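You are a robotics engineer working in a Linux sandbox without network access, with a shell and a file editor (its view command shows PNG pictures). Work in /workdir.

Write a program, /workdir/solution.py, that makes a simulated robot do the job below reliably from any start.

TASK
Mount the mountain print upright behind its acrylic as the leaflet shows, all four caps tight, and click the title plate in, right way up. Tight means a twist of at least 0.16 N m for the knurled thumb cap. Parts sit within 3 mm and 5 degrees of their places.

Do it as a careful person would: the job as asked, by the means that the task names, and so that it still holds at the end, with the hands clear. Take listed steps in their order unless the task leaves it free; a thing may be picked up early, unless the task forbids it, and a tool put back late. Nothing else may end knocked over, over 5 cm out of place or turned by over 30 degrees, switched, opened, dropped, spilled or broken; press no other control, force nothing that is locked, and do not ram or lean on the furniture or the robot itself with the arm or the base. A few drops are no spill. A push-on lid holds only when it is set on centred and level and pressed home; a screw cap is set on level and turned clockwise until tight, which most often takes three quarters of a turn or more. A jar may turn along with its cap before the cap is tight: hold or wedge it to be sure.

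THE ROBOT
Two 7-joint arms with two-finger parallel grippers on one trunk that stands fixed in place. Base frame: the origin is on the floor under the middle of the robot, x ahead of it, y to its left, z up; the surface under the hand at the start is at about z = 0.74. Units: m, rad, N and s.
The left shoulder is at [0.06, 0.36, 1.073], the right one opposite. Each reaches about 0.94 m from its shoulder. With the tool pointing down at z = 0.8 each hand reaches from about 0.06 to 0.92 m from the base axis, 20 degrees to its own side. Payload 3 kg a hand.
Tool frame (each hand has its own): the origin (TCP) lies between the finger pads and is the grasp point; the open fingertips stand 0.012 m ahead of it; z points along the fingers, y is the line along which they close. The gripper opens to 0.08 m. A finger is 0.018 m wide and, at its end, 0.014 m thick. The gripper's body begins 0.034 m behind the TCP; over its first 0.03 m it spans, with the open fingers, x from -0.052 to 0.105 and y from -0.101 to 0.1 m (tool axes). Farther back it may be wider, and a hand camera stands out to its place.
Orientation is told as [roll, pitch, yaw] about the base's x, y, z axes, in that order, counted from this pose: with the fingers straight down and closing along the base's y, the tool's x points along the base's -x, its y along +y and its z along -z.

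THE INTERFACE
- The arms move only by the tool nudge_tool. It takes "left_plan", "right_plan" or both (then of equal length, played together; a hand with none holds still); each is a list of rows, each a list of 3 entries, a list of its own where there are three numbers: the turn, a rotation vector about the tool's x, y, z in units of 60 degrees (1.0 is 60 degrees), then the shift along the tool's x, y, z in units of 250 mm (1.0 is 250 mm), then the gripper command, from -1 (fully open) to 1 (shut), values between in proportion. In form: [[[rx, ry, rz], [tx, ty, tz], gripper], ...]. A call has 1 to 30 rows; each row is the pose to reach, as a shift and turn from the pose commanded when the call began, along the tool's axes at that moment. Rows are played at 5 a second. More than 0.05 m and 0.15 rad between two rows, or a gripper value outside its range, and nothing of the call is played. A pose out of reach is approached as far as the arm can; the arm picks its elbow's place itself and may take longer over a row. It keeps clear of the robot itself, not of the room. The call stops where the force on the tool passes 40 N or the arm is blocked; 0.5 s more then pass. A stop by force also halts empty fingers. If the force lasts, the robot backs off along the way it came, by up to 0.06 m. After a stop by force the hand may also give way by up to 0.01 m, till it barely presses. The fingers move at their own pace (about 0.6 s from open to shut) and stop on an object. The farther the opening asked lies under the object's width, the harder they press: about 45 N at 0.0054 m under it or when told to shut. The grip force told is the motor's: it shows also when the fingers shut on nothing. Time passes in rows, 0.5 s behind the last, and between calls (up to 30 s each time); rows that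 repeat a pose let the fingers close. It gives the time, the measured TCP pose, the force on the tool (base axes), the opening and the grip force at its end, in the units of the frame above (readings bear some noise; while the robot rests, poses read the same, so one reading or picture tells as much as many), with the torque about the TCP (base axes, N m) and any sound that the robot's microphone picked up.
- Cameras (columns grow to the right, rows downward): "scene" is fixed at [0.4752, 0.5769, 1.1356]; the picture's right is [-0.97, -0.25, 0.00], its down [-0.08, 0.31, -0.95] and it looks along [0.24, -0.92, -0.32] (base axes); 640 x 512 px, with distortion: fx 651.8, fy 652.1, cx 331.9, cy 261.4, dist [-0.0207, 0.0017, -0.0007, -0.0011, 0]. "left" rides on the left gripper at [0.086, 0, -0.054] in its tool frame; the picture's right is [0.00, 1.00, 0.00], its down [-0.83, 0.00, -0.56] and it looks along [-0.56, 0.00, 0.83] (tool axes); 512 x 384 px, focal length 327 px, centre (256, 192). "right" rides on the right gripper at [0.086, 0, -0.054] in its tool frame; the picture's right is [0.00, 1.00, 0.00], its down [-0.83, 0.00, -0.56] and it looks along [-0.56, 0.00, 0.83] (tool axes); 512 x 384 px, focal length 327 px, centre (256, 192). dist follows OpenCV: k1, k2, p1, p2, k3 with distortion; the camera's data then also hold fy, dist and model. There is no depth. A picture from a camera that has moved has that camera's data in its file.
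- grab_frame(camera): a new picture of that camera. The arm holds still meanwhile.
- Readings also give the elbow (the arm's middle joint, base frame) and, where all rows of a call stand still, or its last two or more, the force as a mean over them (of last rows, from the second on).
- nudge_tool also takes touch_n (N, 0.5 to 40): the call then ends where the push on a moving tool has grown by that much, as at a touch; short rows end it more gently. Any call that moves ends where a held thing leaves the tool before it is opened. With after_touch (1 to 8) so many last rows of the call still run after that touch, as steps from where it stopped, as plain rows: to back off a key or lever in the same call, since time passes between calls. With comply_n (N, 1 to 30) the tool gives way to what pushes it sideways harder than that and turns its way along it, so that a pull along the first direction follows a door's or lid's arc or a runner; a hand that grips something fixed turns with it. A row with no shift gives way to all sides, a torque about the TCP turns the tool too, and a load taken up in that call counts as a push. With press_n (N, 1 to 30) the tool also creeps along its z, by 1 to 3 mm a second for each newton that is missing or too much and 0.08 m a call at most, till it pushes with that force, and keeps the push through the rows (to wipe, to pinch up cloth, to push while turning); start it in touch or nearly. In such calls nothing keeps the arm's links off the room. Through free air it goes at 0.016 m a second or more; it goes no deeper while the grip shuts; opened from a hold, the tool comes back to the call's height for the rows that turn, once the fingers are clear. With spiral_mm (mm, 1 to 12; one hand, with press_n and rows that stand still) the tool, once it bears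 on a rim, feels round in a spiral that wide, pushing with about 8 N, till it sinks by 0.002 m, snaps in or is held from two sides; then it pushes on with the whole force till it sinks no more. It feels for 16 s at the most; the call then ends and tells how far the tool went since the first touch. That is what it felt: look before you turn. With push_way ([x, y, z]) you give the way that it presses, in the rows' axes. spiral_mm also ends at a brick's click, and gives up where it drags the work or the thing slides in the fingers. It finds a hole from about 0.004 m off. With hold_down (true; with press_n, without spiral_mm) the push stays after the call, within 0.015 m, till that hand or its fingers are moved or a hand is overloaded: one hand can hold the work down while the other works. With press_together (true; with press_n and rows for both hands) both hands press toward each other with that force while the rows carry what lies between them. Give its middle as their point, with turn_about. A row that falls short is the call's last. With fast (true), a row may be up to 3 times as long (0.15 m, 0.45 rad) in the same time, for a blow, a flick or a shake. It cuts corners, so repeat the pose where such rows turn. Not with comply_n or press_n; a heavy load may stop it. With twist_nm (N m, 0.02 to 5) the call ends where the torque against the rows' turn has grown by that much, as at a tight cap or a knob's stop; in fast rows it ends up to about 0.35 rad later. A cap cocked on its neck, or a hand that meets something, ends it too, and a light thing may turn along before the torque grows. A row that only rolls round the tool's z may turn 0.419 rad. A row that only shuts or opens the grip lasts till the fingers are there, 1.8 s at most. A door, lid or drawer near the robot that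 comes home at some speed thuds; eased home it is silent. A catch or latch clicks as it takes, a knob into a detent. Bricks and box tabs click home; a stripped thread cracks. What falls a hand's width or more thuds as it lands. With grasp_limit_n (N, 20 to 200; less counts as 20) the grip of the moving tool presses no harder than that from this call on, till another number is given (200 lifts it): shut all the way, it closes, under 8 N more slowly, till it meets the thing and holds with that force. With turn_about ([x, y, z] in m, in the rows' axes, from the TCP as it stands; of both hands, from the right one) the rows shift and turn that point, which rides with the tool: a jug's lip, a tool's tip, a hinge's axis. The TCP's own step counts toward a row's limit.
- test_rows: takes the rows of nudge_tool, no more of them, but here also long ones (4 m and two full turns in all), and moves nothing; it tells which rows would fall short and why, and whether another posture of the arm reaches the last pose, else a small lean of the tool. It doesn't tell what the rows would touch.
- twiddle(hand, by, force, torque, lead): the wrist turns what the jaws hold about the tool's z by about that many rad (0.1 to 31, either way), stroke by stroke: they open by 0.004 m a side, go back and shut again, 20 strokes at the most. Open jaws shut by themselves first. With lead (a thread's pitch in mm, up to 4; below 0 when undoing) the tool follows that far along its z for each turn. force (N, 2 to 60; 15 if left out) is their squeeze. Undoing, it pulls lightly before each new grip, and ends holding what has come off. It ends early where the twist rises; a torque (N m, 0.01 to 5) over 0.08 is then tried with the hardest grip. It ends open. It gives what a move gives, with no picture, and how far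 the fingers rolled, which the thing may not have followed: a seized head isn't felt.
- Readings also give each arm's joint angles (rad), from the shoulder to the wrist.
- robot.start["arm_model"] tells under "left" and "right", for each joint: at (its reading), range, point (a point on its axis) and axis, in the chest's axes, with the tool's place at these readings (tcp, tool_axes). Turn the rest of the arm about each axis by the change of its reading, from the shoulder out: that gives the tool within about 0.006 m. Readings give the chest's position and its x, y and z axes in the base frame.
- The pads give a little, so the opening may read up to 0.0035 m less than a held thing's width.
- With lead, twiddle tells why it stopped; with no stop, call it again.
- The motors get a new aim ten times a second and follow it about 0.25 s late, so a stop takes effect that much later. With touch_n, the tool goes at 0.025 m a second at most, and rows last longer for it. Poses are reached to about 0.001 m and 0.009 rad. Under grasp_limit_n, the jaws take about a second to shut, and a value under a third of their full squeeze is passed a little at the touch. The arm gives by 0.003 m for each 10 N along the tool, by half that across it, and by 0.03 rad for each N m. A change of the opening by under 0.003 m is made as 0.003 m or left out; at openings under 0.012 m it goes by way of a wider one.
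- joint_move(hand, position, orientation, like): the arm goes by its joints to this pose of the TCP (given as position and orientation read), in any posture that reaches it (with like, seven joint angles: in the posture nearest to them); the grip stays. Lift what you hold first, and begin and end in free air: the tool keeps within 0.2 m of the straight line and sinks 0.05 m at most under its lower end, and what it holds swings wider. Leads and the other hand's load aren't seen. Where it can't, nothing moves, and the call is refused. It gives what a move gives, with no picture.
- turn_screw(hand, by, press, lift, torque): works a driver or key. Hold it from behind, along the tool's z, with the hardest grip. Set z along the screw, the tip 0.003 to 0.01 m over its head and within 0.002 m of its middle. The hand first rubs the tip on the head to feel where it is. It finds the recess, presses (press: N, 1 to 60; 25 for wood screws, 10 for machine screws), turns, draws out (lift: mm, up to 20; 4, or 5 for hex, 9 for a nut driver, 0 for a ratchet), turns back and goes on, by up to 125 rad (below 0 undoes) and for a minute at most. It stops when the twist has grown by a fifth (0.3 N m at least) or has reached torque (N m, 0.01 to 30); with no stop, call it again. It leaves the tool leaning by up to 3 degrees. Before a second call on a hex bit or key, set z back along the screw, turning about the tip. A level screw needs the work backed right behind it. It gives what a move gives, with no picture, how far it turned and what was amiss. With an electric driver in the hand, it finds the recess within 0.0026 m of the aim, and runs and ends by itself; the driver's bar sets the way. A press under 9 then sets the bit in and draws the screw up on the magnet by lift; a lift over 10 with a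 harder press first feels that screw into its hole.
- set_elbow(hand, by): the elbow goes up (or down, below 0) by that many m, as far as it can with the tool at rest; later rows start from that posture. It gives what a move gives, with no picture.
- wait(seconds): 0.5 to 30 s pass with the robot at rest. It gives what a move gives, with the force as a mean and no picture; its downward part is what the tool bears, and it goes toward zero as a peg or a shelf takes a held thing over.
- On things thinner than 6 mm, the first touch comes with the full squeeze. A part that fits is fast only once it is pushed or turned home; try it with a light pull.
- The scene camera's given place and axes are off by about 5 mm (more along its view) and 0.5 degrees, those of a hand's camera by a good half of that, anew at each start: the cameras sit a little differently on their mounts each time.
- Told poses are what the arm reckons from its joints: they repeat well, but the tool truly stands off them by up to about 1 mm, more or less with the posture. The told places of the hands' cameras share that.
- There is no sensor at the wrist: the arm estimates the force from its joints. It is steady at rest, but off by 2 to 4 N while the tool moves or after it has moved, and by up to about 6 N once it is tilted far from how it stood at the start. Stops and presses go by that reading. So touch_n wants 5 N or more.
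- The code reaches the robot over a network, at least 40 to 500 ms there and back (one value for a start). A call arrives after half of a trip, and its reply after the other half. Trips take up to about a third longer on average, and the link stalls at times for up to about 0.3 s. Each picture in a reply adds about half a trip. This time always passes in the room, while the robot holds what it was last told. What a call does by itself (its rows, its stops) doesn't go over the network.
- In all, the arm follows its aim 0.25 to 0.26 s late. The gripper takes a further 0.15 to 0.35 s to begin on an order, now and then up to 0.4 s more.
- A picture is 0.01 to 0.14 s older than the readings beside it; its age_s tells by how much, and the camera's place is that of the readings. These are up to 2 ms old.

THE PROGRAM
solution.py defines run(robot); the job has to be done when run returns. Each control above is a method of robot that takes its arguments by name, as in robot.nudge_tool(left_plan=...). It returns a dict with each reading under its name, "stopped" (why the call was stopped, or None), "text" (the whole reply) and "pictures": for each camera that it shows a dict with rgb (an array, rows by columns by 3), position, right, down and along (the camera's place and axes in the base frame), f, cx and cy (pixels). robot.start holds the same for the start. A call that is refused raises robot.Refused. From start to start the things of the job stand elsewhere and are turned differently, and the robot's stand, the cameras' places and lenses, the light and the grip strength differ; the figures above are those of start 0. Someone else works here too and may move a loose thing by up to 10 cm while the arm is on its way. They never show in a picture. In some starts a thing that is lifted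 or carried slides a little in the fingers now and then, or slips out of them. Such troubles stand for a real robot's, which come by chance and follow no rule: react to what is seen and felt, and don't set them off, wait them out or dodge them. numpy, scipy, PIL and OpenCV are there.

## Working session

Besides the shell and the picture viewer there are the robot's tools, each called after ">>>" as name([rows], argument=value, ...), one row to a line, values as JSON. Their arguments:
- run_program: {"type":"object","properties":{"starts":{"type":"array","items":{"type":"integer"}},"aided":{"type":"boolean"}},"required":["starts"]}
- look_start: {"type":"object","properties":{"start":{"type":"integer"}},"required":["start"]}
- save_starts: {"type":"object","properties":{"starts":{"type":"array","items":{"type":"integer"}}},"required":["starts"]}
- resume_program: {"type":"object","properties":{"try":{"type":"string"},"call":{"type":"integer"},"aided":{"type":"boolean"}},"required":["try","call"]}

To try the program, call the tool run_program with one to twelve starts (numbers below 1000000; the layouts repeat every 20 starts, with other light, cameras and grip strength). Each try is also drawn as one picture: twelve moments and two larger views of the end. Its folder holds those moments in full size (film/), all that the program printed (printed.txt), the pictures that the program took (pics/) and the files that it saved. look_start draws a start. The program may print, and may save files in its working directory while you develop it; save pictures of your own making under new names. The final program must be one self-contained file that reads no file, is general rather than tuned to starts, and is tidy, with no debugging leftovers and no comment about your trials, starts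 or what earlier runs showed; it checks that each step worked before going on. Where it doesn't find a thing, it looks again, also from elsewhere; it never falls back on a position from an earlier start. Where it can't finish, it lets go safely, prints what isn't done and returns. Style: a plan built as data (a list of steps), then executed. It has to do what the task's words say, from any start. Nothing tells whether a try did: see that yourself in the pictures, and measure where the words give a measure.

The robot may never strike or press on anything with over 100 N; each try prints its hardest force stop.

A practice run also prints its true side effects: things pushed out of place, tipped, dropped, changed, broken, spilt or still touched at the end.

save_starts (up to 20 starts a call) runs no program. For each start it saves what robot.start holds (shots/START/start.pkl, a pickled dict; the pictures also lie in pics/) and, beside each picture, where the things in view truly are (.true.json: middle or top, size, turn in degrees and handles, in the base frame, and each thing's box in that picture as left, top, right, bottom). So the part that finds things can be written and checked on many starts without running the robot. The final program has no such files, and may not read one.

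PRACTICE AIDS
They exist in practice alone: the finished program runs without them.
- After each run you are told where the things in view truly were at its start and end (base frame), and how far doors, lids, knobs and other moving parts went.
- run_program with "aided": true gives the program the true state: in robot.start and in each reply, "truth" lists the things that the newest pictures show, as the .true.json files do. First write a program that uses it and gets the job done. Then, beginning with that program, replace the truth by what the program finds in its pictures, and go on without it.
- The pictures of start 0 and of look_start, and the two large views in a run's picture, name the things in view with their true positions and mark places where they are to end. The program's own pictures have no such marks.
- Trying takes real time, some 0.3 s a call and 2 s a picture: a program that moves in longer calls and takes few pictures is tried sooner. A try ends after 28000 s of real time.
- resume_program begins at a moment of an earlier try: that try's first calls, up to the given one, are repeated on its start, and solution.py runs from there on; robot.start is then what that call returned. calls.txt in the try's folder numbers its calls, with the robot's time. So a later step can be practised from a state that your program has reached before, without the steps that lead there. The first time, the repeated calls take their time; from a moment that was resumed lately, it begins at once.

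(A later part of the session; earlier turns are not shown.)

```bash
cd /workdir && cat src/a_geometry.py src/b_camera.py
```

```text
"""Assemble the stand-off frame: barrels, print, acrylic, caps, title plate."""
import math

import cv2
import numpy as np
from scipy.spatial.transform import Rotation

# ---------------------------------------------------------------------------
# Sizes of the kit (m). The panel's frame has its origin in the middle of the
# top face, x toward the top of the picture and y to the picture's left.
# ---------------------------------------------------------------------------
PANEL_HALF = (0.110, 0.115)
PANEL_THICK = 0.018
STUDS = ((0.080, 0.080), (0.080, -0.080), (-0.040, 0.080), (-0.040, -0.080))
STUD_RADIUS, STUD_HEIGHT = 0.003, 0.034
TITLE_HOLES = ((-0.085, 0.025), (-0.085, -0.025))
TITLE_HOLE_RADIUS = 0.0025
MAT, TABLE = -PANEL_THICK, -PANEL_THICK - 0.009
BOARD_MIDDLE, BOARD_HALF = (-0.020, 0.0), (0.165, 0.430)
SHEET_HALF, SHEET_THICK = (0.075, 0.095), 0.003
SHEET_HOLE_RADIUS = 0.0038
SHEET_SEAT = (0.020, 0.0)
RESTS, REST_HALF, REST_TOP = (0.030, 0.290), 0.040, MAT + 0.025
BARREL_RADIUS, BARREL_HEIGHT, BORE_RADIUS = 0.009, 0.020, 0.0033
CAP_RADIUS, CAP_HEIGHT = 0.0125, 0.013
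TITLE_HALF, TITLE_THICK, TITLE_PINS = (0.011, 0.036), 0.008, 0.008
LABEL_HALF = (0.0085, 0.0335)

UP = np.array([0.0, 0.0, 1.0])
FINGERS_DOWN = np.diag([-1.0, 1.0, -1.0])
FINGER_TIP = 0.012
FULL_OPENING = 0.080
rad = math.radians


class Trouble(Exception):
    """A step cannot be finished."""


class Mishap(Trouble):
    """A part has slipped or is not where it was seen; the step can be begun again."""


def unit(vector):
    vector = np.asarray(vector, float)
    return vector / np.linalg.norm(vector)


def turn(vector):
    """Rotation matrix of a rotation vector."""
    return cv2.Rodrigues(np.asarray(vector, float))[0]


def turn_vector(matrix):
    return Rotation.from_matrix(matrix).as_rotvec()


def about_x(degrees):
    return turn([rad(degrees), 0, 0])


def about_y(degrees):
    return turn([0, rad(degrees), 0])


def about_z(degrees):
    return turn([0, 0, rad(degrees)])


def pose(position=(0, 0, 0), axes=np.eye(3)):
    """4 x 4 transform from a position and a rotation matrix."""
    frame = np.eye(4)
    frame[:3, :3], frame[:3, 3] = axes, position
    return frame


def inverse(frame):
    return pose(-frame[:3, :3].T @ frame[:3, 3], frame[:3, :3].T)


def apply(frame, points):
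    return np.asarray(points, float) @ frame[:3, :3].T + frame[:3, 3]


def shifted(frame, shift):
    return pose(frame[:3, 3] + shift, frame[:3, :3])


def varied(frame, change):
    """The frame moved by change[:3] and turned by change[3:], both along its own axes."""
    return frame @ pose(change[:3], turn(change[3:]))


def distance(one, other):
    return float(np.linalg.norm(one[:3, 3] - other[:3, 3]))


def angle_between(one, other):
    """Degrees between two directions."""
    return math.degrees(math.acos(np.clip(unit(one) @ unit(other), -1, 1)))


def heading(frame):
    """Degrees by which the frame's x axis is turned about the vertical."""
    return math.degrees(math.atan2(frame[1, 0], frame[0, 0]))


def wrapped(degrees):
    return (degrees + 180) % 360 - 180


def swing(start, end):
    """The smallest rotation that takes one direction to another."""
    axis = np.cross(start, end)
    if np.linalg.norm(axis) < 1e-9:
        return np.eye(3)
    return turn(unit(axis) * rad(angle_between(start, end)))


# ---------------------------------------------------------------------------
# Pictures, and fitting the outlines of known shapes to them
# ---------------------------------------------------------------------------
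CAMERA_IN_TOOL = pose([0.086, 0, -0.054],
                      np.array([[0, 1, 0], [-0.8269, 0, -0.5624], [-0.5624, 0, 0.8269]]).T)
LIGHT = (0.33, 0.34, 0.33)
WOOD = (1.0, -1.0, 0.0)
NOT_WOOD = (-0.7, 0.0, 0.7)
GOLD = (0.5, 0.5, -0.3)
ANY_COLOUR = (0.0, 0.0, 0.0)


class Mount:
    """How a hand camera truly sits, relative to where it is said to sit."""

    def __init__(self):
        self.error = np.eye(4)


class View:
    """One picture of a hand camera."""

    def __init__(self, picture, mount, opening):
        axes = np.array([picture["right"], picture["down"], picture["along"]], float).T
        self.told = pose(picture["position"], Rotation.from_matrix(axes).as_matrix())
        self.mount = mount
        self.focal = picture["f"]
        self.centre = np.array([picture["cx"], picture["cy"]]) - 0.5
        self.rgb = np.asarray(picture["rgb"], np.float32)[:, :, :3]
        self.smooth = cv2.GaussianBlur(self.rgb, (0, 0), 0.7)
        self.free = self._free_of_fingers(opening)

    @property
    def camera(self):
        return self.told @ self.mount.error

    @property
    def tool(self):
        return self.told @ inverse(CAMERA_IN_TOOL)

    def _free_of_fingers(self, opening):
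        free = np.zeros(self.rgb.shape[:2], np.uint8)
        free[2:-2, 2:-2] = 1
        to_camera = inverse(CAMERA_IN_TOOL @ self.mount.error)
        sections = ((0.0125, 0, 0.0145), (-0.007, 0, 0.0185), (-0.034, -0.001, 0.028))
        for side in (-1, 1):
            for pair in (sections[:2], sections[1:]):
                corners = [(x, side * (opening / 2 + y), z) for z, *ys in pair for y in ys for x in (-0.0095, 0.0095)]
                hull = cv2.convexHull(np.rint(self.pixels(apply(to_camera, corners))).astype(np.int32))
                cv2.fillConvexPoly(free, hull, 0)
                cv2.polylines(free, [hull], True, 0, 7)
        return free

    def pixels(self, in_camera):
        depth = np.maximum(in_camera[..., 2:], 1e-3)
        return in_camera[..., :2] / depth * self.focal + self.centre

    def project(self, points):
        return self.pixels(apply(inverse(self.camera), points))

    def on_plane(self, pixel, point, normal=UP):
        """Where the ray through a pixel meets a plane."""
        ray = self.camera[:3, :3] @ np.append((np.asarray(pixel) - self.centre) / self.focal, 1.0)
        eye = self.camera[:3, 3]
        return eye + ray * ((point - eye) @ normal) / (ray @ normal)

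    def sample(self, pixels, image=None, method=cv2.INTER_LINEAR):
        """Values of the picture at an array of pixel places with two leading axes."""
        places = np.clip(pixels, -1e4, 1e4).astype(np.float32)
        return cv2.remap(self.smooth if image is None else image, places[..., 0], places[..., 1], method)

    def shows(self, pixels):
        """Which pixel places are in the picture and not behind a finger."""
        column, row = np.rint(np.clip(pixels, -1, 1e4)).astype(int).reshape(-1, 2).T
        height, width = self.free.shape
        seen = self.free[np.clip(row, 0, height - 1), np.clip(column, 0, width - 1)] > 0
        return seen.reshape(pixels.shape[:-1])

    def flatten(self, frame, xs, ys, image=None):
        """The picture laid onto a grid in the frame's x-y plane, and which cells it shows."""
        grid = np.stack(np.broadcast_arrays(xs[:, None], ys[None, :], 0.0), -1)
        pixels = self.project(apply(frame, grid))
        return self.sample(pixels, image), self.shows(pixels)


def edge_points(points, outward, colour, along):
    """Rows of an outline: point, outward direction, edge direction, colour mix that is higher inside."""
    points = np.asarray(points, float)
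    return np.hstack([points] + [np.broadcast_to(np.asarray(v, float), points.shape) for v in (outward, along, colour)])


def segment(start, end, outward, colour, count):
    start, end = np.asarray(start, float), np.asarray(end, float)
    return edge_points(np.linspace(start, end, count), outward, colour, unit(end - start))


def ring(middle, radius, colour, count):
    """A level circle."""
    angles = np.linspace(0, 2 * math.pi, count, endpoint=False)
    outward = np.c_[np.cos(angles), np.sin(angles), np.zeros(count)]
    return edge_points(np.asarray(middle) + radius * outward, outward, colour, np.cross(UP, outward))


def rectangle(half, height, colour, spacing, trim=0.0):
    """The four sides of a level rectangle, without the last `trim` at the corners."""
    sides = []
    for axis in (0, 1):
        for sign in (-1, 1):
            outward, along = np.eye(3)[axis] * sign, np.eye(3)[1 - axis]
            middle, reach = outward * half[axis] + UP * height, half[1 - axis] - trim
            count = int(2 * reach / spacing) + 2
            sides.append(segment(middle - along * reach, middle + along * reach, outward, colour, count))
    return np.vstack(sides)


def flanks(middle, radius, low, high, eye, colour, count):
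    """The two straight silhouette lines of an upright cylinder."""
    toward = np.append(eye[:2] - middle, 0.0)
    across = np.cross(UP, unit(toward))
    lean = min(radius / np.linalg.norm(toward), 0.99)
    lines = []
    for sign in (-1, 1):
        outward = sign * across * math.sqrt(1 - lean ** 2) + unit(toward) * lean
        foot = np.append(middle, 0.0) + outward * radius
        lines.append(segment(foot + UP * low, foot + UP * high, outward, colour, count))
    return np.vstack(lines)


def facing(outline, eye):
    """How squarely the wall under each outline point faces the eye (below 0: turned away)."""
    sight = eye - outline[:, :3]
    return np.sum(sight * outline[:, 3:6], axis=1) / np.linalg.norm(sight, axis=1)


def behind(points, eye, frame, half):
    """Which points are hidden from the eye by a flat rectangle in the frame's x-y plane."""
    points, eye = apply(inverse(frame), points), apply(inverse(frame), eye)
    crosses = points[:, 2] * eye[2] < 0
    share = points[:, 2:] / np.where(crosses, points[:, 2] - eye[2], 1.0)[:, None]
    return crosses & np.all(np.abs(points + (eye - points) * share)[:, :2] < half, axis=1)


def edge_normals(view, to_camera, outline):
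    """Pixel places of outline points, and the outward normals there."""
    pixels = view.pixels(apply(to_camera, outline[:, :3]))
    along = view.pixels(apply(to_camera, outline[:, :3] + 1e-4 * outline[:, 6:9])) - pixels
    outward = view.pixels(apply(to_camera, outline[:, :3] + 1e-4 * outline[:, 3:6])) - pixels
    normals = np.c_[-along[:, 1], along[:, 0]] / (np.linalg.norm(along, axis=1, keepdims=True) + 1e-12)
    return pixels, normals * np.where(np.sum(normals * outward, axis=1) < 0, -1, 1)[:, None]


def edge_steps(view, pixels, normals, colours, offsets):
    """Strength of the expected colour step at several offsets along each normal."""
    places = pixels[:, None] + normals[:, None] * offsets[None, :, None]
    half_step = 0.5 * normals[:, None]
    step = view.sample(places - half_step, method=cv2.INTER_CUBIC) - view.sample(places + half_step, method=cv2.INTER_CUBIC)
    signed = np.einsum("nkc,nc->nk", step, colours)
    unsigned = np.linalg.norm(step, axis=2) / math.sqrt(3)
    return np.where(np.any(colours != 0, axis=1)[:, None], signed, unsigned) * view.shows(places)


class Match:
    """Edges found in one view near an outline that is laid into it."""

    def __init__(self, view, to_camera, outline, reach, least=2.0):
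        self.view = view
        pixels, normals = edge_normals(view, to_camera, outline)
        seen = view.shows(pixels) & (apply(to_camera, outline[:, :3])[:, 2] > 0.02)
        self.expected = int(seen.sum())
        self.points, self.normals, self.found = np.zeros((0, 3)), np.zeros((0, 2)), np.zeros((0, 2))
        self.weights = np.zeros(0)
        if not self.expected:
            return
        outline, pixels, normals = outline[seen], pixels[seen], normals[seen]
        offsets = np.arange(-reach - 0.5, reach + 0.51, 0.5)
        steps = edge_steps(view, pixels, normals, outline[:, 9:], offsets)
        before, here, after = steps[:, :-2], steps[:, 1:-1], steps[:, 2:]
        peaks = np.where((here >= before) & (here > after) & (here > least), here, 0.0)
        best = np.argmax(np.sqrt(peaks) * np.exp(-0.5 * (offsets[1:-1] / reach) ** 2), axis=1)
        pick = np.arange(len(best)), best
        bend = np.minimum(before[pick] - 2 * here[pick] + after[pick], -1e-6)
        offset = offsets[1:-1][best] + 0.25 * (before[pick] - after[pick]) / bend
        good = peaks[pick] > 0
        self.points, self.normals = outline[good, :3], normals[good]
        self.found = (pixels + normals * offset[:, None])[good]
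        self.weights = np.minimum(1.0, peaks[pick][good] / (4 * least))

    def misses(self, to_camera):
        """Pixels by which the outline is off the found edges."""
        return np.sum((self.view.pixels(apply(to_camera, self.points)) - self.found) * self.normals, axis=1)


def solve(views, placed, spread, outline_of, reaches, least=2.0):
    """Adjust parameters, each with a prior spread, until an outline lies on the edges of all views.

    placed(parameters, index) gives the shape's frame in that view's camera frame.
    Returns the parameters and, per view, the share of the outline that lies on an edge.
    """
    spread = np.asarray(spread, float)
    values, free = np.zeros(len(spread)), np.flatnonzero(spread)

    def misses(trial):
        return np.concatenate([match.misses(placed(trial, i)) for i, match in enumerate(matches)])

    for reach in reaches:
        frames = [placed(values, i) for i in range(len(views))]
        matches = [Match(view, frame, outline_of(inverse(frame)[:3, 3]), reach, least) for view, frame in zip(views, frames)]
        trust = np.concatenate([match.weights for match in matches])
        error = misses(values)
        slope = np.array([(misses(values + 1e-6 * np.eye(len(values))[k]) - error) / 1e-6 for k in free]).T
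        slope = slope.reshape(len(error), len(free))
        change = np.zeros(len(free))
        for scale in (reach, reach / 2, reach / 4, reach / 5, reach / 5):
            weight = trust / (1 + ((error + slope @ change) / scale) ** 2) ** 2 / 0.5 ** 2
            normal = slope.T @ (slope * weight[:, None]) + np.diag(spread[free] ** -2.0)
            change = -np.linalg.solve(normal, slope.T @ (weight * error) + values[free] / spread[free] ** 2)
        values[free] += change
    shares = [np.sum(match.weights * (np.abs(match.misses(placed(values, i))) < 0.8)) / max(match.expected, 8)
              for i, match in enumerate(matches)]
    return values, shares


def fit(views, frame, spread, outline_of, reaches=(6, 3, 2, 2), least=2.0):
    """Refine a shape's frame; spread tells how far it may shift and turn along its own axes."""
    to_cameras = [inverse(view.camera) for view in views]
    change, shares = solve(views, lambda values, i: to_cameras[i] @ varied(frame, values), spread, outline_of, reaches, least)
    return varied(frame, change), float(np.mean(shares))
```

```bash
cd /workdir && cat src/c_arm.py src/d_shapes.py
```

```text
# ---------------------------------------------------------------------------
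# The arms
# ---------------------------------------------------------------------------
SHOULDER = np.array([0.06, 0.36, 1.073])
WRIST_BACK, WRIST_ASIDE, WRIST_REACH = 0.207, 0.088, 0.719
WRIST_MIDDLE, WRIST_ROOM = 45, 150
ARM_RADIUS, ELBOW_ROOM = 0.075, 0.08
SHUT = 0.0


def hand_axes(yaw, lean=0.0):
    """Fingers down, turned by yaw, then leant about the closing line (above 0: the camera rises)."""
    return about_z(yaw) @ about_y(lean) @ FINGERS_DOWN


def camera_pose(eye, target):
    """The tool pose that puts the hand camera at eye, looking at target with a level horizon."""
    along = unit(np.asarray(target) - eye)
    right = unit(np.cross(UP, along))
    return pose(eye, np.c_[right, np.cross(along, right), along]) @ inverse(CAMERA_IN_TOOL)


def looking_at(target, axes, span):
    """The tool pose with these axes whose camera has the target in mid-picture, span away."""
    return pose(target - axes @ apply(CAMERA_IN_TOOL, [0, 0, span]), axes)


class Linkage:
    """An arm's joints, for choosing among the postures that reach a pose."""

    def __init__(self, model, chest):
        self.rest, self.limits = np.array(model["at"]), np.array(model["range"])
        self.points = np.array(model["point"]) + chest
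        self.axes = np.array([unit(axis) for axis in model["axis"]])
        self.tool = pose(np.array(model["tcp"]) + chest, np.array(model["tool_axes"]).T)

    def forward(self, joints):
        """The tool's pose, and a point on each joint's axis with its direction."""
        frame, points, axes = np.eye(4), [], []
        for point, axis, angle in zip(self.points, self.axes, joints - self.rest):
            points.append(apply(frame, point))
            axes.append(frame[:3, :3] @ axis)
            turned = turn(axis * angle)
            frame = frame @ pose(point - turned @ point, turned)
        return frame @ self.tool, np.array(points), np.array(axes)

    def slopes(self, joints):
        tool, points, axes = self.forward(joints)
        return tool, np.vstack([np.cross(axes, tool[:3, 3] - points).T, 0.3 * axes.T])

    def toward(self, joints, target):
        """The nearby joint angles that reach a pose, or come closest to it."""
        for _ in range(4):
            tool, slopes = self.slopes(joints)
            error = np.r_[(target - tool)[:3, 3], 0.3 * turn_vector(target[:3, :3] @ tool[:3, :3].T)]
            joints = joints + slopes.T @ np.linalg.solve(slopes @ slopes.T + 2e-4 * np.eye(6), error)
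        return joints

    def swings(self, joints, target):
        """Postures for the same pose, with the elbow swung to either side."""
        postures = [joints]
        for side in (-1, 1):
            here, way = joints, side * np.linalg.svd(self.slopes(joints)[1])[2][-1]
            for _ in range(20):
                idle = np.linalg.svd(self.slopes(here)[1])[2][-1]
                way = idle * np.sign(idle @ way)
                here = self.toward(here + 0.12 * way, target)
                postures.append(here)
        return postures

    def spare(self, joints):
        """The least angle that is left before a joint's limit."""
        return float(np.min(np.minimum(joints - self.limits[:, 0], self.limits[:, 1] - joints)))

    def elbow_room(self, joints, corner):
        """The gap between the arm and a rack that stands behind and to the right of a corner."""
        _, points, axes = self.forward(joints)
        spine = np.vstack([np.linspace(points[1], points[2], 8), points[3] + np.outer((-0.06, 0, 0.06), axes[3])])
        return float(np.linalg.norm(np.maximum(spine[:, :2] - corner[:2], 0), axis=1).min()) - ARM_RADIUS


class Arm:
    """One arm with its gripper and hand camera."""

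    def __init__(self, robot, side):
        self.robot, self.side = robot, side
        self.mirror = 1 if side == "right" else -1
        self.shoulder = SHOULDER * [1, -self.mirror, 1]
        self.mount = Mount()
        self.linkage = Linkage(robot.start["arm_model"][side], np.array(robot.start["chest position"]))
        self.read(robot.start)
        self.asked = min(self.opening, FULL_OPENING)

    def read(self, reply):
        def reading(name):
            return np.array(reply[f"{self.side}_{name}"], float)

        axes = Rotation.from_euler("xyz", reading("orientation")).as_matrix() @ FINGERS_DOWN
        self.tool = self.aim = pose(reading("position"), axes)
        self.opening = float(reading("gripper_width"))
        self.force, self.moment = reading("force"), reading("moment")
        self.joints = reading("joint angles")
        self.text = reply["text"]
        if "left the tool" in (reply["stopped"] or ""):
            raise Mishap("a part slipped out of the fingers")
        return reply["stopped"]

    def bearing(self, point):
        """Degrees at which a point lies, seen from the shoulder."""
        x, y = (point - self.shoulder)[:2]
        return math.degrees(math.atan2(y, x))

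    def stretch(self, tool):
        """How far the wrist has to be from the shoulder for this pose."""
        flange = tool[:3, 3] - WRIST_BACK * tool[:3, 2] - self.shoulder
        along = flange @ tool[:3, 2]
        return math.hypot(np.linalg.norm(flange - along * tool[:3, 2]) - WRIST_ASIDE, along)

    def winding(self, tool):
        """The hand's lean as a rotation vector, and its yaw counted from the middle of the wrist's range."""
        lean = swing(-UP, tool[:3, 2])
        yaw = heading(lean.T @ tool[:3, :3] @ FINGERS_DOWN)
        return turn_vector(lean), wrapped(yaw - self.bearing(tool[:3, 3]) - self.mirror * WRIST_MIDDLE)

    def within_range(self, tool):
        return self.stretch(tool) < WRIST_REACH and abs(self.winding(tool)[1]) < WRIST_ROOM

    def line(self, start, end, step=0.03, twist=0.11):
        """Poses along a straight line; the hand turns the way round that the wrist has room for."""
        ends = []
        for tool in (start, end):
            lean, wound = self.winding(tool)
            ends.append(np.r_[tool[:3, 3], lean, rad(wound + self.bearing(tool[:3, 3]) + self.mirror * WRIST_MIDDLE)])
        change = ends[1] - ends[0]
        if np.linalg.norm(turn_vector(start[:3, :3].T @ end[:3, :3])) < 0.3:
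            change[6] = rad(wrapped(math.degrees(change[6])))
        count = max(1, math.ceil(np.linalg.norm(change[:3]) / step), math.ceil(np.linalg.norm(change[3:]) / twist))
        states = [ends[0] + change * k / count for k in range(1, count + 1)]
        return [pose(s[:3], turn(s[3:6]) @ turn(UP * s[6]) @ FINGERS_DOWN) for s in states]

    def route(self, waypoints, step=0.03, twist=0.11):
        """Poses from where the tool stands through all waypoints."""
        return [tool for start, end in zip([self.tool] + waypoints, waypoints) for tool in self.line(start, end, step, twist)]

    def _plan(self, poses, openings=None):
        back = inverse(self.aim)
        grips = np.clip(1 - 2 * np.broadcast_to(self.asked if openings is None else openings, len(poses)) / FULL_OPENING, -1, 1)
        rows = [[(turn_vector((back @ tool)[:3, :3]) / rad(60)).tolist(), ((back @ tool)[:3, 3] / 0.25).tolist(), float(grip)]
                for tool, grip in zip(poses, grips)]
        return {f"{self.side}_plan": rows}

    def play(self, poses, opening=None, **options):
        """Run through poses, counted from the last aim, with one opening or one for each.

        Returns why the arm stopped, or None.
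        """
        openings = np.broadcast_to(self.asked if opening is None else opening, len(poses))
        self.asked = float(openings[-1])
        for first in range(0, len(poses), 30):
            part = poses[first:first + 30]
            stopped = self.read(self.robot.nudge_tool(**self._plan(part, openings[first:first + 30]), **options))
            if stopped:
                return stopped
            if "press_n" not in options and "comply_n" not in options:
                self.aim = part[-1]
        return None

    def move(self, *waypoints, opening=None, step=0.03, twist=0.11, **options):
        """Go from where the tool is measured to stand. Returns why the arm stopped, or None."""
        self.aim = self.tool
        poses = self.route(list(waypoints), step, twist)
        return self.play(poses + poses[-1:], opening, **options)

    def go(self, *waypoints, opening=None, step=0.03, twist=0.11):
        """Move through free air; after a stop, go on slowly toward the last waypoints."""
        waypoints = list(waypoints)
        for _ in range(3):
            start = self.tool
            stopped = self.move(*waypoints, opening=opening, step=step, twist=twist)
            if not stopped:
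                return
            detours = [distance(a, self.tool) + distance(self.tool, b) - distance(a, b)
                       for a, b in zip([start] + waypoints, waypoints)]
            waypoints, step, twist = waypoints[int(np.argmin(detours)):], step / 2, twist / 2
        raise Trouble(f"the {self.side} arm was stopped: {stopped}")

    def posture(self, target, corner):
        """Joint angles for a pose, with the elbow high but well clear of the rack at a corner."""
        linkage, joints = self.linkage, self.joints
        for tool in self.line(self.tool, target):
            joints = linkage.toward(joints, tool)

        def price(angles):
            return (30 * max(0.0, ELBOW_ROOM - linkage.elbow_room(angles, corner)) + 3 * max(0.0, 0.3 - linkage.spare(angles))
                    + 0.1 * angles[2] ** 2 - 3 * linkage.forward(angles)[1][3, 2])

        return min(linkage.swings(joints, target), key=price)

    def reaches(self, above, target, corner):
        """Whether the joints allow a pose, and the straight way from there to another."""
        joints = self.posture(above, corner)
        for tool in [above] + self.line(above, target):
            joints = self.linkage.toward(joints, tool)
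            if self.linkage.spare(joints) < 0.08 or distance(self.linkage.forward(joints)[0], tool) > 0.001:
                return False
        return self.linkage.elbow_room(joints, corner) > ELBOW_ROOM / 2

    def swing_to(self, target, corner):
        """Go to a pose in free air by the joints, into a posture that keeps the elbow clear."""
        orientation = Rotation.from_matrix(target[:3, :3] @ FINGERS_DOWN).as_euler("xyz")
        try:
            reply = self.robot.joint_move(hand=self.side, position=target[:3, 3].tolist(), orientation=orientation.tolist(),
                                          like=self.posture(target, corner).tolist())
        except self.robot.Refused as refusal:
            debug('REFUSED', refusal)
            self.go(target)
            return
        stopped = self.read(reply)
        if stopped:
            raise Trouble(f"the {self.side} arm was stopped: {stopped}")

    def settle(self, target, tolerance=0.0003):
        """Take out the small error that a move leaves."""
        for _ in range(3):
            error = inverse(self.tool) @ target
            if np.linalg.norm(error[:3, 3]) < tolerance and np.linalg.norm(turn_vector(error[:3, :3])) < 10 * tolerance:
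                return
            self.move(target)

    def grip(self, opening, **options):
        """Move only the fingers."""
        self.play([self.aim] * 3, opening, **options)

    def look(self):
        picture = self.robot.grab_frame(camera=self.side)["pictures"][self.side]
        return View(picture, self.mount, self.opening)


# ---------------------------------------------------------------------------
# Outlines of the parts, each in its own frame and as seen from an eye
# ---------------------------------------------------------------------------
DARK = tuple(-share for share in LIGHT)


def wood_outline(eye):
    """The panel's edges that stand against the mat, and the title's holes."""
    top = rectangle(PANEL_HALF, 0, WOOD, 0.006, trim=0.03)
    return np.vstack([top[facing(top, eye) < -0.03]] + [ring((*hole, 0), TITLE_HOLE_RADIUS, DARK, 12) for hole in TITLE_HOLES])


def panel_outline(eye):
    studs = [flanks(np.array(stud), 0.95 * STUD_RADIUS, 0.005, 0.029, eye, NOT_WOOD, 6) for stud in STUDS]
    return np.vstack([wood_outline(eye)] + studs)


def covered_panel_outline(eye):
    """What the sheets leave to be seen of the panel."""
    outline = wood_outline(eye)
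    cover = pose((*SHEET_SEAT, BARREL_HEIGHT + 2 * SHEET_THICK))
    return outline[~behind(outline[:, :3], eye, cover, np.add(SHEET_HALF, 0.004))]


def tube_outline(eye, radius, length, bore, with_wall):
    """A cylinder about the z axis: the end that faces the eye, its bore, and the wall's silhouette."""
    end = UP * math.copysign(length / 2, eye[2])
    face_on = (abs(eye[2]) - length / 2) / np.linalg.norm(eye)
    rim = ring(end, radius, ANY_COLOUR if with_wall else LIGHT, 24)
    parts = [rim if face_on > 0.15 else rim[facing(rim, eye) > 0]]
    if bore and face_on > 0.35:
        parts.append(ring(end, bore, DARK, 14))
    if with_wall and face_on < 0.95:
        far_rim = ring(-end, radius, ANY_COLOUR, 24)
        parts.append(far_rim[facing(far_rim, eye) > 0.1])
        parts.append(flanks(np.zeros(2), radius, -0.4 * length, 0.4 * length, eye, ANY_COLOUR, 6))
    return np.vstack(parts)


def barrel_top_outline(eye):
    return tube_outline(eye, BARREL_RADIUS, BARREL_HEIGHT, BORE_RADIUS, False)


def barrel_outline(eye):
    return tube_outline(eye, BARREL_RADIUS, BARREL_HEIGHT, BORE_RADIUS, True)


def cap_top_outline(eye):
    return tube_outline(eye, CAP_RADIUS, CAP_HEIGHT, 0, False)


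def cap_outline(eye):
    return tube_outline(eye, CAP_RADIUS, CAP_HEIGHT, 0, True)


def sheet_outline(eye):
    """The edges of a sheet that stand against the background, and its holes."""
    top = rectangle(SHEET_HALF, 0, ANY_COLOUR, 0.008, trim=0.006)
    top[facing(top, eye) > 0, 2] = -SHEET_THICK
    holes = [ring((x - SHEET_SEAT[0], y, -SHEET_THICK / 2), 0.9 * SHEET_HOLE_RADIUS, ANY_COLOUR, 8) for x, y in STUDS]
    return np.vstack([top] + holes)


def seated_barrel_outline(eye):
    return ring(UP * BARREL_HEIGHT / 2, BARREL_RADIUS, NOT_WOOD, 32)


def stud_outline(eye):
    """A bare stud against the panel; the frame lies at its foot."""
    foot = ring(np.zeros(3), STUD_RADIUS, NOT_WOOD, 24)
    tip = ring(UP * (STUD_HEIGHT - 0.0004), STUD_RADIUS - 0.0004, NOT_WOOD, 24)
    sides = flanks(np.zeros(2), STUD_RADIUS, 0.003, STUD_HEIGHT - 0.003, eye, NOT_WOOD, 10)
    return np.vstack([foot[facing(foot, eye) > 0.2], tip[facing(tip, eye) < -0.2], sides])
```

```bash
cd /workdir && cat src/e_search.py src/f_bench.py src/g_finders.py
```

```text
# ---------------------------------------------------------------------------
# Searching a picture for small parts
# ---------------------------------------------------------------------------
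DIRECTIONS, TILE, BORDER = 16, 32, 96


def edge_maps(view):
    """How clearly an edge crosses each pixel, per direction: as a fall in brightness, and as any change."""
    soft = cv2.GaussianBlur(view.rgb, (0, 0), 1.0)
    dx, dy = cv2.Sobel(soft, cv2.CV_32F, 1, 0) / 8, cv2.Sobel(soft, cv2.CV_32F, 0, 1) / 8
    total = np.sqrt(np.mean(dx ** 2 + dy ** 2, axis=2)) + 1e-3
    maps = np.zeros((2, DIRECTIONS) + total.shape, np.float32)
    for k in range(DIRECTIONS):
        angle = 2 * math.pi * k / DIRECTIONS
        slope = dx * math.cos(angle) + dy * math.sin(angle)
        for signed, strength in enumerate((np.sqrt(np.mean(slope ** 2, axis=2)), -slope.mean(axis=2))):
            clear = np.clip((strength - 0.8) / 2.4, 0, 1) * np.clip((strength / total - 0.75) / 0.2, 0, 1)
            maps[signed, k] = cv2.GaussianBlur(clear * view.free, (0, 0), 0.7)
    return np.pad(maps, ((0, 0), (0, 0), (BORDER, BORDER), (BORDER, BORDER)))


def template(view, frame, outline_of):
    """An outline's points, their pixel places, and which of the edge maps each of them belongs in."""
    to_camera = inverse(view.camera) @ frame
    outline = outline_of(inverse(to_camera)[:3, 3])
    pixels, normals = edge_normals(view, to_camera, outline)
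    brightness = outline[:, 9:].sum(axis=1)
    angles = np.arctan2(normals[:, 1], normals[:, 0]) + math.pi * (brightness < 0)
    bins = np.rint(angles / (2 * math.pi) * DIRECTIONS).astype(int) % DIRECTIONS
    return apply(frame, outline[:, :3]), pixels, (np.abs(brightness) > 0.5).astype(int), bins


def search(view, maps, place_of, outline_of, least):
    """Slide an upright part's outline over the picture. Gives (score, pixel of its middle) of good places.

    place_of(pixel) tells where the part's middle would be if it showed there, or None.
    """
    scores = np.zeros(view.free.shape, np.float32)
    for row in range(0, scores.shape[0] - TILE + 1, TILE):
        for column in range(0, scores.shape[1] - TILE + 1, TILE):
            middle = np.array([column, row]) + TILE // 2
            point = place_of(middle)
            if point is None or not 0.07 < apply(inverse(view.camera), point)[2] < 0.42:
                continue
            _, pixels, kinds, bins = template(view, pose(point), outline_of)
            corners = np.clip(np.rint(pixels - middle), -BORDER, BORDER).astype(int) + [column + BORDER, row + BORDER]
            windows = [maps[kind, k, y:y + TILE, x:x + TILE] for kind, k, (x, y) in zip(kinds, bins, corners)]
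            scores[row:row + TILE, column:column + TILE] = np.mean(windows, axis=0)
    rows, columns = np.nonzero((scores > least) & (scores == cv2.dilate(scores, np.ones((21, 21), np.uint8))))
    return [(float(scores[r, c]), np.array([c, r], float)) for r, c in zip(rows, columns)]


def sweep(views, frame, outline_of, reach, step, yaws):
    """The best of a grid of shifts and turns of a flat shape in its own plane, and its score."""
    steps = np.arange(-reach, reach + step / 2, step)
    shifts = np.stack(np.meshgrid(steps, steps, [0.0]), -1).reshape(-1, 3) @ frame[:3, :3].T
    turned = [frame @ pose(axes=about_z(yaw)) for yaw in yaws]
    scores = np.zeros((len(turned), len(shifts)))
    for view in views:
        maps = edge_maps(view)
        for row, candidate in zip(scores, turned):
            points, _, kinds, bins = template(view, candidate, outline_of)
            pixels = np.rint(view.project(points[None] + shifts[:, None])) + BORDER
            x, y = np.clip(pixels, 0, np.array(maps.shape[:1:-1]) - 1).astype(int).transpose(2, 0, 1)
            row += maps[kinds, bins, y, x].mean(axis=1) / len(views)
    yaw, shift = np.unravel_index(scores.argmax(), scores.shape)
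    return shifted(turned[yaw], shifts[shift]), float(scores.max())


def glints(view, level):
    """Bright colourless streaks as long as a lying barrel. Gives (pixel, direction) of each."""
    cell = 0.001
    steps = np.arange(-0.25, 0.25, cell)
    middle = pose(view.on_plane(view.centre, level))
    flat, shown = view.flatten(middle, steps, steps)
    plain = 1.5 * flat.min(axis=2) - 0.5 * flat.max(axis=2)
    raised = cv2.morphologyEx(plain, cv2.MORPH_TOPHAT, cv2.getStructuringElement(cv2.MORPH_ELLIPSE, (29, 29)))
    raised *= cv2.erode(shown.astype(np.uint8), np.ones((3, 3), np.uint8))
    strong = (raised > 22) & (raised > 0.4 * cv2.dilate(raised, np.ones((15, 15), np.uint8)))
    count, labels, stats, _ = cv2.connectedComponentsWithStats(cv2.dilate(strong.astype(np.uint8), np.ones((3, 3), np.uint8)))
    slopes = np.stack(np.gradient(plain), -1)
    found = []
    for label in np.flatnonzero((stats[:, cv2.CC_STAT_AREA] > 60) & (stats[:, cv2.CC_STAT_AREA] < 600)):
        cells = np.argwhere((labels == label) & strong)
        inner = np.linalg.norm(cells - cells.mean(axis=0), axis=1) < 7
        inside, colour = slopes[tuple(cells[inner].T)], flat[tuple(cells.T)].sum(axis=0)
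        if len(inside) < 12 or colour.min() < 0.75 * colour.max():
            continue
        spread, directions = np.linalg.eigh(inside.T @ inside)
        along, across = (cells @ directions).T * cell
        length = np.percentile(along, 98) - np.percentile(along, 2)
        if spread[0] < 0.25 * spread[1] and 0.015 < length < 0.025 and np.ptp(across) < 0.02:
            centre = directions @ [(along.max() + along.min()) / 2, across.mean()] + steps[0]
            found.append((view.project(apply(middle, np.append(centre, 0))), np.append(directions[:, 0], 0)))
    return found


def blobs(view, level, is_wanted, cell, span):
    """Patches of a colour on a level plane. Gives (frame with x along the short side, sizes, filled share)."""
    steps = np.arange(-span, span, cell)
    middle = pose(view.on_plane(view.centre, level))
    flat, shown = view.flatten(middle, steps, steps)
    hue, saturation, value = cv2.cvtColor(flat / 255, cv2.COLOR_RGB2HSV).transpose(2, 0, 1)
    mask = cv2.morphologyEx((is_wanted(hue, saturation, value) & shown).astype(np.uint8), cv2.MORPH_OPEN, np.ones((3, 3), np.uint8))
    found = []
    for contour in cv2.findContours(mask, cv2.RETR_EXTERNAL, cv2.CHAIN_APPROX_NONE)[0]:
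        centre, sizes, yaw = cv2.minAreaRect(np.ascontiguousarray(contour[:, 0, ::-1]))
        frame = middle @ pose(np.append(np.array(centre) * cell + steps[0], 0), about_z(yaw + 90 * (sizes[0] > sizes[1])))
        found.append((frame, np.sort(sizes) * cell, cv2.contourArea(contour) / max(sizes[0] * sizes[1], 1)))
    return found


# ---------------------------------------------------------------------------
# What is known about the bench, and how much room a hand has on it
# ---------------------------------------------------------------------------
class Block:
    """An obstacle with a rounded outline that reaches down from the top face in which its frame lies."""

    def __init__(self, frame, half=(0.0, 0.0), radius=0.0):
        self.back, self.half, self.radius = inverse(frame), np.array(half), radius

    def beside(self, points):
        """Distance from the outline, seen from above (below 0: inside)."""
        over = np.abs(apply(self.back, points)[..., :2]) - self.half
        return np.linalg.norm(np.maximum(over, 0), axis=-1) + np.minimum(over.max(axis=-1), 0) - self.radius

    def gaps(self, points):
        beside, above = self.beside(points), points @ self.back[2, :3] + self.back[2, 3]
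        return np.where((beside > 0) & (above > 0), np.hypot(beside, above), np.maximum(beside, above))


class Part:
    """A part of the kit. Barrels and caps have their frame in the middle, flat parts in the top face."""

    SIZES = {"barrel": (BARREL_RADIUS, BARREL_HEIGHT), "cap": (CAP_RADIUS, CAP_HEIGHT)}

    def __init__(self, kind, frame):
        self.kind, self.frame = kind, frame

    @property
    def point(self):
        return self.frame[:3, 3]

    @property
    def upright(self):
        return self.frame[2, 2] > 0.7

    def block(self):
        if self.kind not in self.SIZES:
            return Block(self.frame, TITLE_HALF if self.kind == "title" else SHEET_HALF)
        radius, length = self.SIZES[self.kind]
        if self.upright:
            return Block(pose(self.point + UP * length / 2), radius=radius)
        axis = self.frame[:3, 2]
        return Block(pose(self.point + UP * radius, np.c_[axis, np.cross(UP, axis), UP]), (length / 2, radius))


def box_points(xs, ys, zs, spacing):
    """Points on the faces of a box."""
    axes = [np.linspace(low, high, math.ceil(abs(high - low) / spacing) + 1) for low, high in (xs, ys, zs)]
    grid = np.stack(np.meshgrid(*axes, indexing="ij"), -1)
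    face = np.ones(grid.shape[:3], bool)
    face[1:-1, 1:-1, 1:-1] = False
    return grid[face]


def hand_points(opening):
    """Points on the hand in the tool's frame, each with the extra room that it wants."""
    fingers = [box_points((-0.009, 0.009), (side * opening / 2, side * (opening / 2 + thick)), zs, 0.005)
               for side in (-1, 1) for thick, zs in ((0.015, (0.004, 0.012)), (0.019, (-0.010, 0.0)), (0.027, (-0.034, -0.014)))]
    body = [box_points((-0.020, 0.020), (-0.101, 0.101), (-0.046, -0.034), 0.008),
            box_points((-0.032, 0.032), (-0.101, 0.101), (-0.100, -0.056), 0.012),
            box_points((-0.052, -0.032), (-0.030, 0.030), (-0.090, -0.045), 0.010),
            box_points((0.072, 0.112), (-0.018, 0.018), (-0.086, -0.045), 0.008),
            box_points((-0.055, 0.055), (-0.055, 0.055), (-0.260, -0.130), 0.030)]
    fingers, body = np.vstack(fingers), np.vstack(body)
    return np.vstack([fingers, body]), np.r_[np.zeros(len(fingers)), np.full(len(body), 0.003)]


class Bench:
    """The work board with its panel, and the parts that have been seen on it."""

    def __init__(self, panel, wood_hue):
        self.panel, self.wood_hue = panel, wood_hue
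        self.loose, self.mounted = [], []

    def frame(self, x, y, z=0.0):
        return self.panel @ pose((x, y, z))

    def point(self, x, y, z=0.0):
        return apply(self.panel, (x, y, z))

    def floors(self):
        """The surfaces that things can stand on, from the top one down."""
        return [Block(self.panel, PANEL_HALF), Block(self.frame(*BOARD_MIDDLE, MAT), BOARD_HALF),
                Block(self.frame(0, 0, TABLE), (2.0, 2.0))]

    def jig(self):
        """Studs, corner brackets, title holder, pegs, sheet rests, and a keep-out slope toward the leaflet."""
        signs = (-1, 1)
        blocks = [Block(self.frame(*stud, STUD_HEIGHT), radius=STUD_RADIUS) for stud in STUDS]
        blocks += [Block(self.frame(0.108 * i, 0.1085 * j, MAT + 0.011), (0.016, 0.016)) for i in signs for j in signs]
        blocks += [Block(self.frame(-0.155, 0, MAT + 0.010), TITLE_HALF)]
        blocks += [Block(self.frame(-0.130, y, MAT + 0.008), radius=0.0025) for y in (0.20, 0.26, 0.32, 0.38)]
        blocks += [Block(self.frame(RESTS[0], RESTS[1] * i + 0.04 * j, REST_TOP), (REST_HALF, 0.005)) for i in signs for j in signs]
        blocks += [Block(self.frame(0.465 + 0.02 * k, 0, TABLE + 0.035 * (k + 1)), (0.3, 0.6)) for k in range(8)]
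        return blocks

    def obstacles(self, but=None):
        return self.jig() + [part.block() for part in self.loose + self.mounted if part is not but]

    def floor_under(self, point):
        return next(-floor.back[2, 3] for floor in self.floors() if floor.beside(point) < 0.001 or floor.half[0] > 1)

    def clearance(self, tool, opening, but=None):
        """The least gap between the hand at this pose and everything else."""
        points, extra = hand_points(opening)
        points = apply(tool, points)
        low = points[:, 2] < self.panel[2, 3] + STUD_HEIGHT + 0.02
        low |= apply(inverse(self.panel), points)[:, 0] > BOARD_MIDDLE[0] + BOARD_HALF[0]
        if not low.any():
            return 0.02
        points, extra = points[low], extra[low]
        floors = min(np.min(floor.gaps(points) - extra) for floor in self.floors())
        return min([floors + 0.002] + [np.min(block.gaps(points) - extra) for block in self.obstacles(but)])

    def hidden(self, point, eye, but=None, margin=0.0):
        """Whether something stands between the eye and a point."""
        ray = point + np.linspace(0, 0.09, 31)[:, None] * unit(eye - point)
        return any(block.gaps(ray).min() < margin for block in self.obstacles(but) + self.floors()[:1])

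    def near(self, point, reach):
        return [part for part in self.loose if np.linalg.norm((part.point - point)[:2]) < reach]

    def nearest(self, kind, point, reach=np.inf):
        parts = [part for part in self.near(point, reach) if part.kind == kind]
        return min(parts, key=lambda part: np.linalg.norm(part.point - point), default=None)


# ---------------------------------------------------------------------------
# Finding the panel and the parts
# ---------------------------------------------------------------------------
WORK_HEIGHT = 0.767
LEVEL_SHIFT = [0.004, 0.004, 0, 0, 0, 0]
TOP_OUTLINES = {"barrel": barrel_top_outline, "cap": cap_top_outline}


def is_wood(hue, saturation, value):
    return (hue > 10) & (hue < 48) & (saturation > 0.3) & (value > 0.15)


def find_panel(view):
    """The panel's rough frame and the hue of its wood, or None."""
    for frame, sizes, filled in blobs(view, UP * WORK_HEIGHT, is_wood, 0.002, 0.5):
        if filled < 0.7 or sizes[0] < 0.2 or sizes[1] > 0.29:
            continue
        guesses = [sweep([view], frame @ pose(axes=about_z(90 * k)), panel_outline, 0.021, 0.0015, (-3, -1.5, 0, 1.5, 3))[0] for k in range(4)]
        fits = [fit([view], guess, [0.005, 0.005, 0.008, 0.01, 0.01, 0.03], panel_outline, (8, 4, 3, 2, 2)) for guess in guesses]
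        panel, share = max(fits, key=lambda found: found[1])
        if share > 0.65:
            steps = np.linspace(-0.09, 0.09, 20)
            colour = np.median(view.flatten(panel, steps, steps)[0], axis=(0, 1))[None, None] / 255
            return pose(panel[:3, 3], about_z(heading(panel))), float(cv2.cvtColor(colour, cv2.COLOR_RGB2HSV)[0, 0, 0])
    return None


def calibrate(views, panel, panel_spread, outline_of=panel_outline):
    """Fit the camera's mount, and within panel_spread the panel, to several views. Gives the panel and the shares."""
    mount = views[0].mount
    cameras = [view.camera for view in views]

    def placed(values, index):
        return inverse(varied(cameras[index], values[:6])) @ varied(panel, values[6:])

    values, shares = solve(views, placed, [0.004] * 3 + [0.008] * 3 + list(panel_spread), outline_of, (16, 10, 6, 4, 3, 2, 2))
    mount.error = varied(mount.error, values[:6])
    return varied(panel, values[6:]), shares


def standing_places(bench, view, pixel, height):
    """Where a point at some height over its floor can be, if it shows at this pixel."""
    places = []
    for floor in bench.floors():
        point = view.on_plane(pixel, UP * (height - floor.back[2, 3]))
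        if abs(bench.floor_under(point) + height - point[2]) < 0.001 and bench.floors()[1].beside(point) < 0.15:
            places.append(point)
    return places


def find_standing(bench, view):
    """The barrels and caps that stand upright in a view."""
    maps, found = edge_maps(view), []
    for kind, outline_of in TOP_OUTLINES.items():
        length = Part.SIZES[kind][1]

        def place_of(pixel):
            return next(iter(standing_places(bench, view, pixel, length / 2)), None)

        for _, pixel in search(view, maps, place_of, outline_of, 0.62):
            middle = place_of(pixel)
            if middle is None:
                continue
            top = view.project(middle + UP * length / 2)
            fits = [fit([view], pose(point - UP * length / 2), LEVEL_SHIFT, outline_of, (3, 2, 2))
                    for point in standing_places(bench, view, top, length)]
            frame, share = max(fits, key=lambda found: found[1] - size_error(view, found[0], outline_of), default=(None, 0))
            if share > 0.7:
                found.append(Part(kind, frame))
    return found


def size_error(view, frame, outline_of):
    """Mean pixels by which an outline misses the edges."""
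    to_camera = inverse(view.camera) @ frame
    misses = Match(view, to_camera, outline_of(inverse(to_camera)[:3, 3]), 3).misses(to_camera)
    return float(np.median(np.abs(misses))) if len(misses) else 3.0


def find_lying(bench, view, standing):
    """The barrels that lie on their side in a view."""
    found, eye = [], view.camera[:3, 3]
    others = bench.jig() + [part.block() for part in standing + bench.mounted + bench.loose if part.upright]
    for pixel, axis in glints(view, bench.point(0, 0, TABLE + 2 * BARREL_RADIUS)):
        for top in standing_places(bench, view, pixel, 1.85 * BARREL_RADIUS)[-1:]:
            ray = top + np.linspace(-0.012, 0.06, 30)[:, None] * unit(eye - top)
            if min(block.gaps(ray).min() for block in others) < 0.001 or np.linalg.norm(eye - top) > 0.4:
                continue
            guess = pose(top - UP * 0.85 * BARREL_RADIUS, np.c_[UP, np.cross(axis, UP), axis])
            fits = [fit([view], varied(guess, [0, aside, 0, 0, 0, 0]), [0, 0.002, 0.002, 0.02, 0, 0], barrel_outline, (4, 3, 2, 2), 1.2)
                    for aside in (-0.005, -0.0025, 0, 0.0025, 0.005)]
            frame, share = max(fits, key=lambda found: found[1])
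            if share > 0.4:
                found.append(Part("barrel", frame))
    return found


def find_title(bench, view):
    """The title plate, laid level where its gold label shows, or None."""
    def is_gold(hue, saturation, value):
        return (hue > bench.wood_hue + 8) & (hue < 68) & (saturation > 0.3) & (value > 0.25)

    for frame, sizes, filled in blobs(view, bench.point(0, 0, MAT + TITLE_THICK + TITLE_PINS), is_gold, 0.001, 0.3):
        if filled > 0.6 and 0.005 < sizes[0] < 0.026 and 0.052 < sizes[1] < 0.08:
            if apply(inverse(bench.panel), frame[:3, 3])[0] < BOARD_MIDDLE[0] + BOARD_HALF[0]:
                return Part("title", frame)
    return None


def observe(bench, view):
    """Bring the list of small loose parts up to date with a view."""
    eye = view.camera[:3, 3]
    flat_parts = [part.block() for part in bench.loose + bench.mounted if part.kind in ("print", "acrylic")]
    taken = flat_parts + bench.jig()[:len(STUDS)] + [part.block() for part in bench.mounted]
    title = find_title(bench, view)
    found = [part for part in find_standing(bench, view) if min(block.beside(part.point) for block in taken) > 0.003]
    found += [title] if title else []
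    found += find_lying(bench, view, found)
    for part in list(bench.loose):
        if part.kind in ("print", "acrylic"):
            continue
        rim = part.point + ring(UP * 0.008, 0.04 if part.kind == "title" else 0.016, ANY_COLOUR, 8)[:, :3]
        in_plain_view = (np.linalg.norm(eye - part.point) < 0.26 and view.shows(view.project(rim)).all()
                         and not bench.hidden(part.point + UP * 0.01, eye, part, 0.002))
        seen_again = any(np.linalg.norm((new.point - part.point)[:2]) < 0.015 for new in found)
        if in_plain_view or seen_again or (title and part.kind == "title"):
            bench.loose.remove(part)
    bench.loose += found


def find_sheet(views, guess):
    """The frame of a sheet that lies level near the guess, or None."""
    frame, _ = sweep(views, guess, sheet_outline, 0.036, 0.0015, np.arange(-12, 13, 1.5))
    frame, share = fit(views, frame, [0.003, 0.003, 0, 0, 0, 0.03], sheet_outline, (4, 3, 2, 2), 1.2)
    return frame if share > 0.5 else None


def picture_colours(view, frame):
    """How blue a sheet's picture area is, and how much lighter its upper part is than its lower one."""
    flat, shown = view.flatten(frame, np.linspace(-0.055, 0.055, 24), np.linspace(-0.06, 0.06, 24))
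    blue = (flat[..., 2] - flat[..., 0]) / (flat.sum(axis=2) + 1)
    lower, upper = (np.sum((flat.mean(axis=2) * shown)[rows]) / max(shown[rows].sum(), 1) for rows in (np.s_[:8], np.s_[-8:]))
    return float(np.mean(blue[shown])), float(upper - lower)
```

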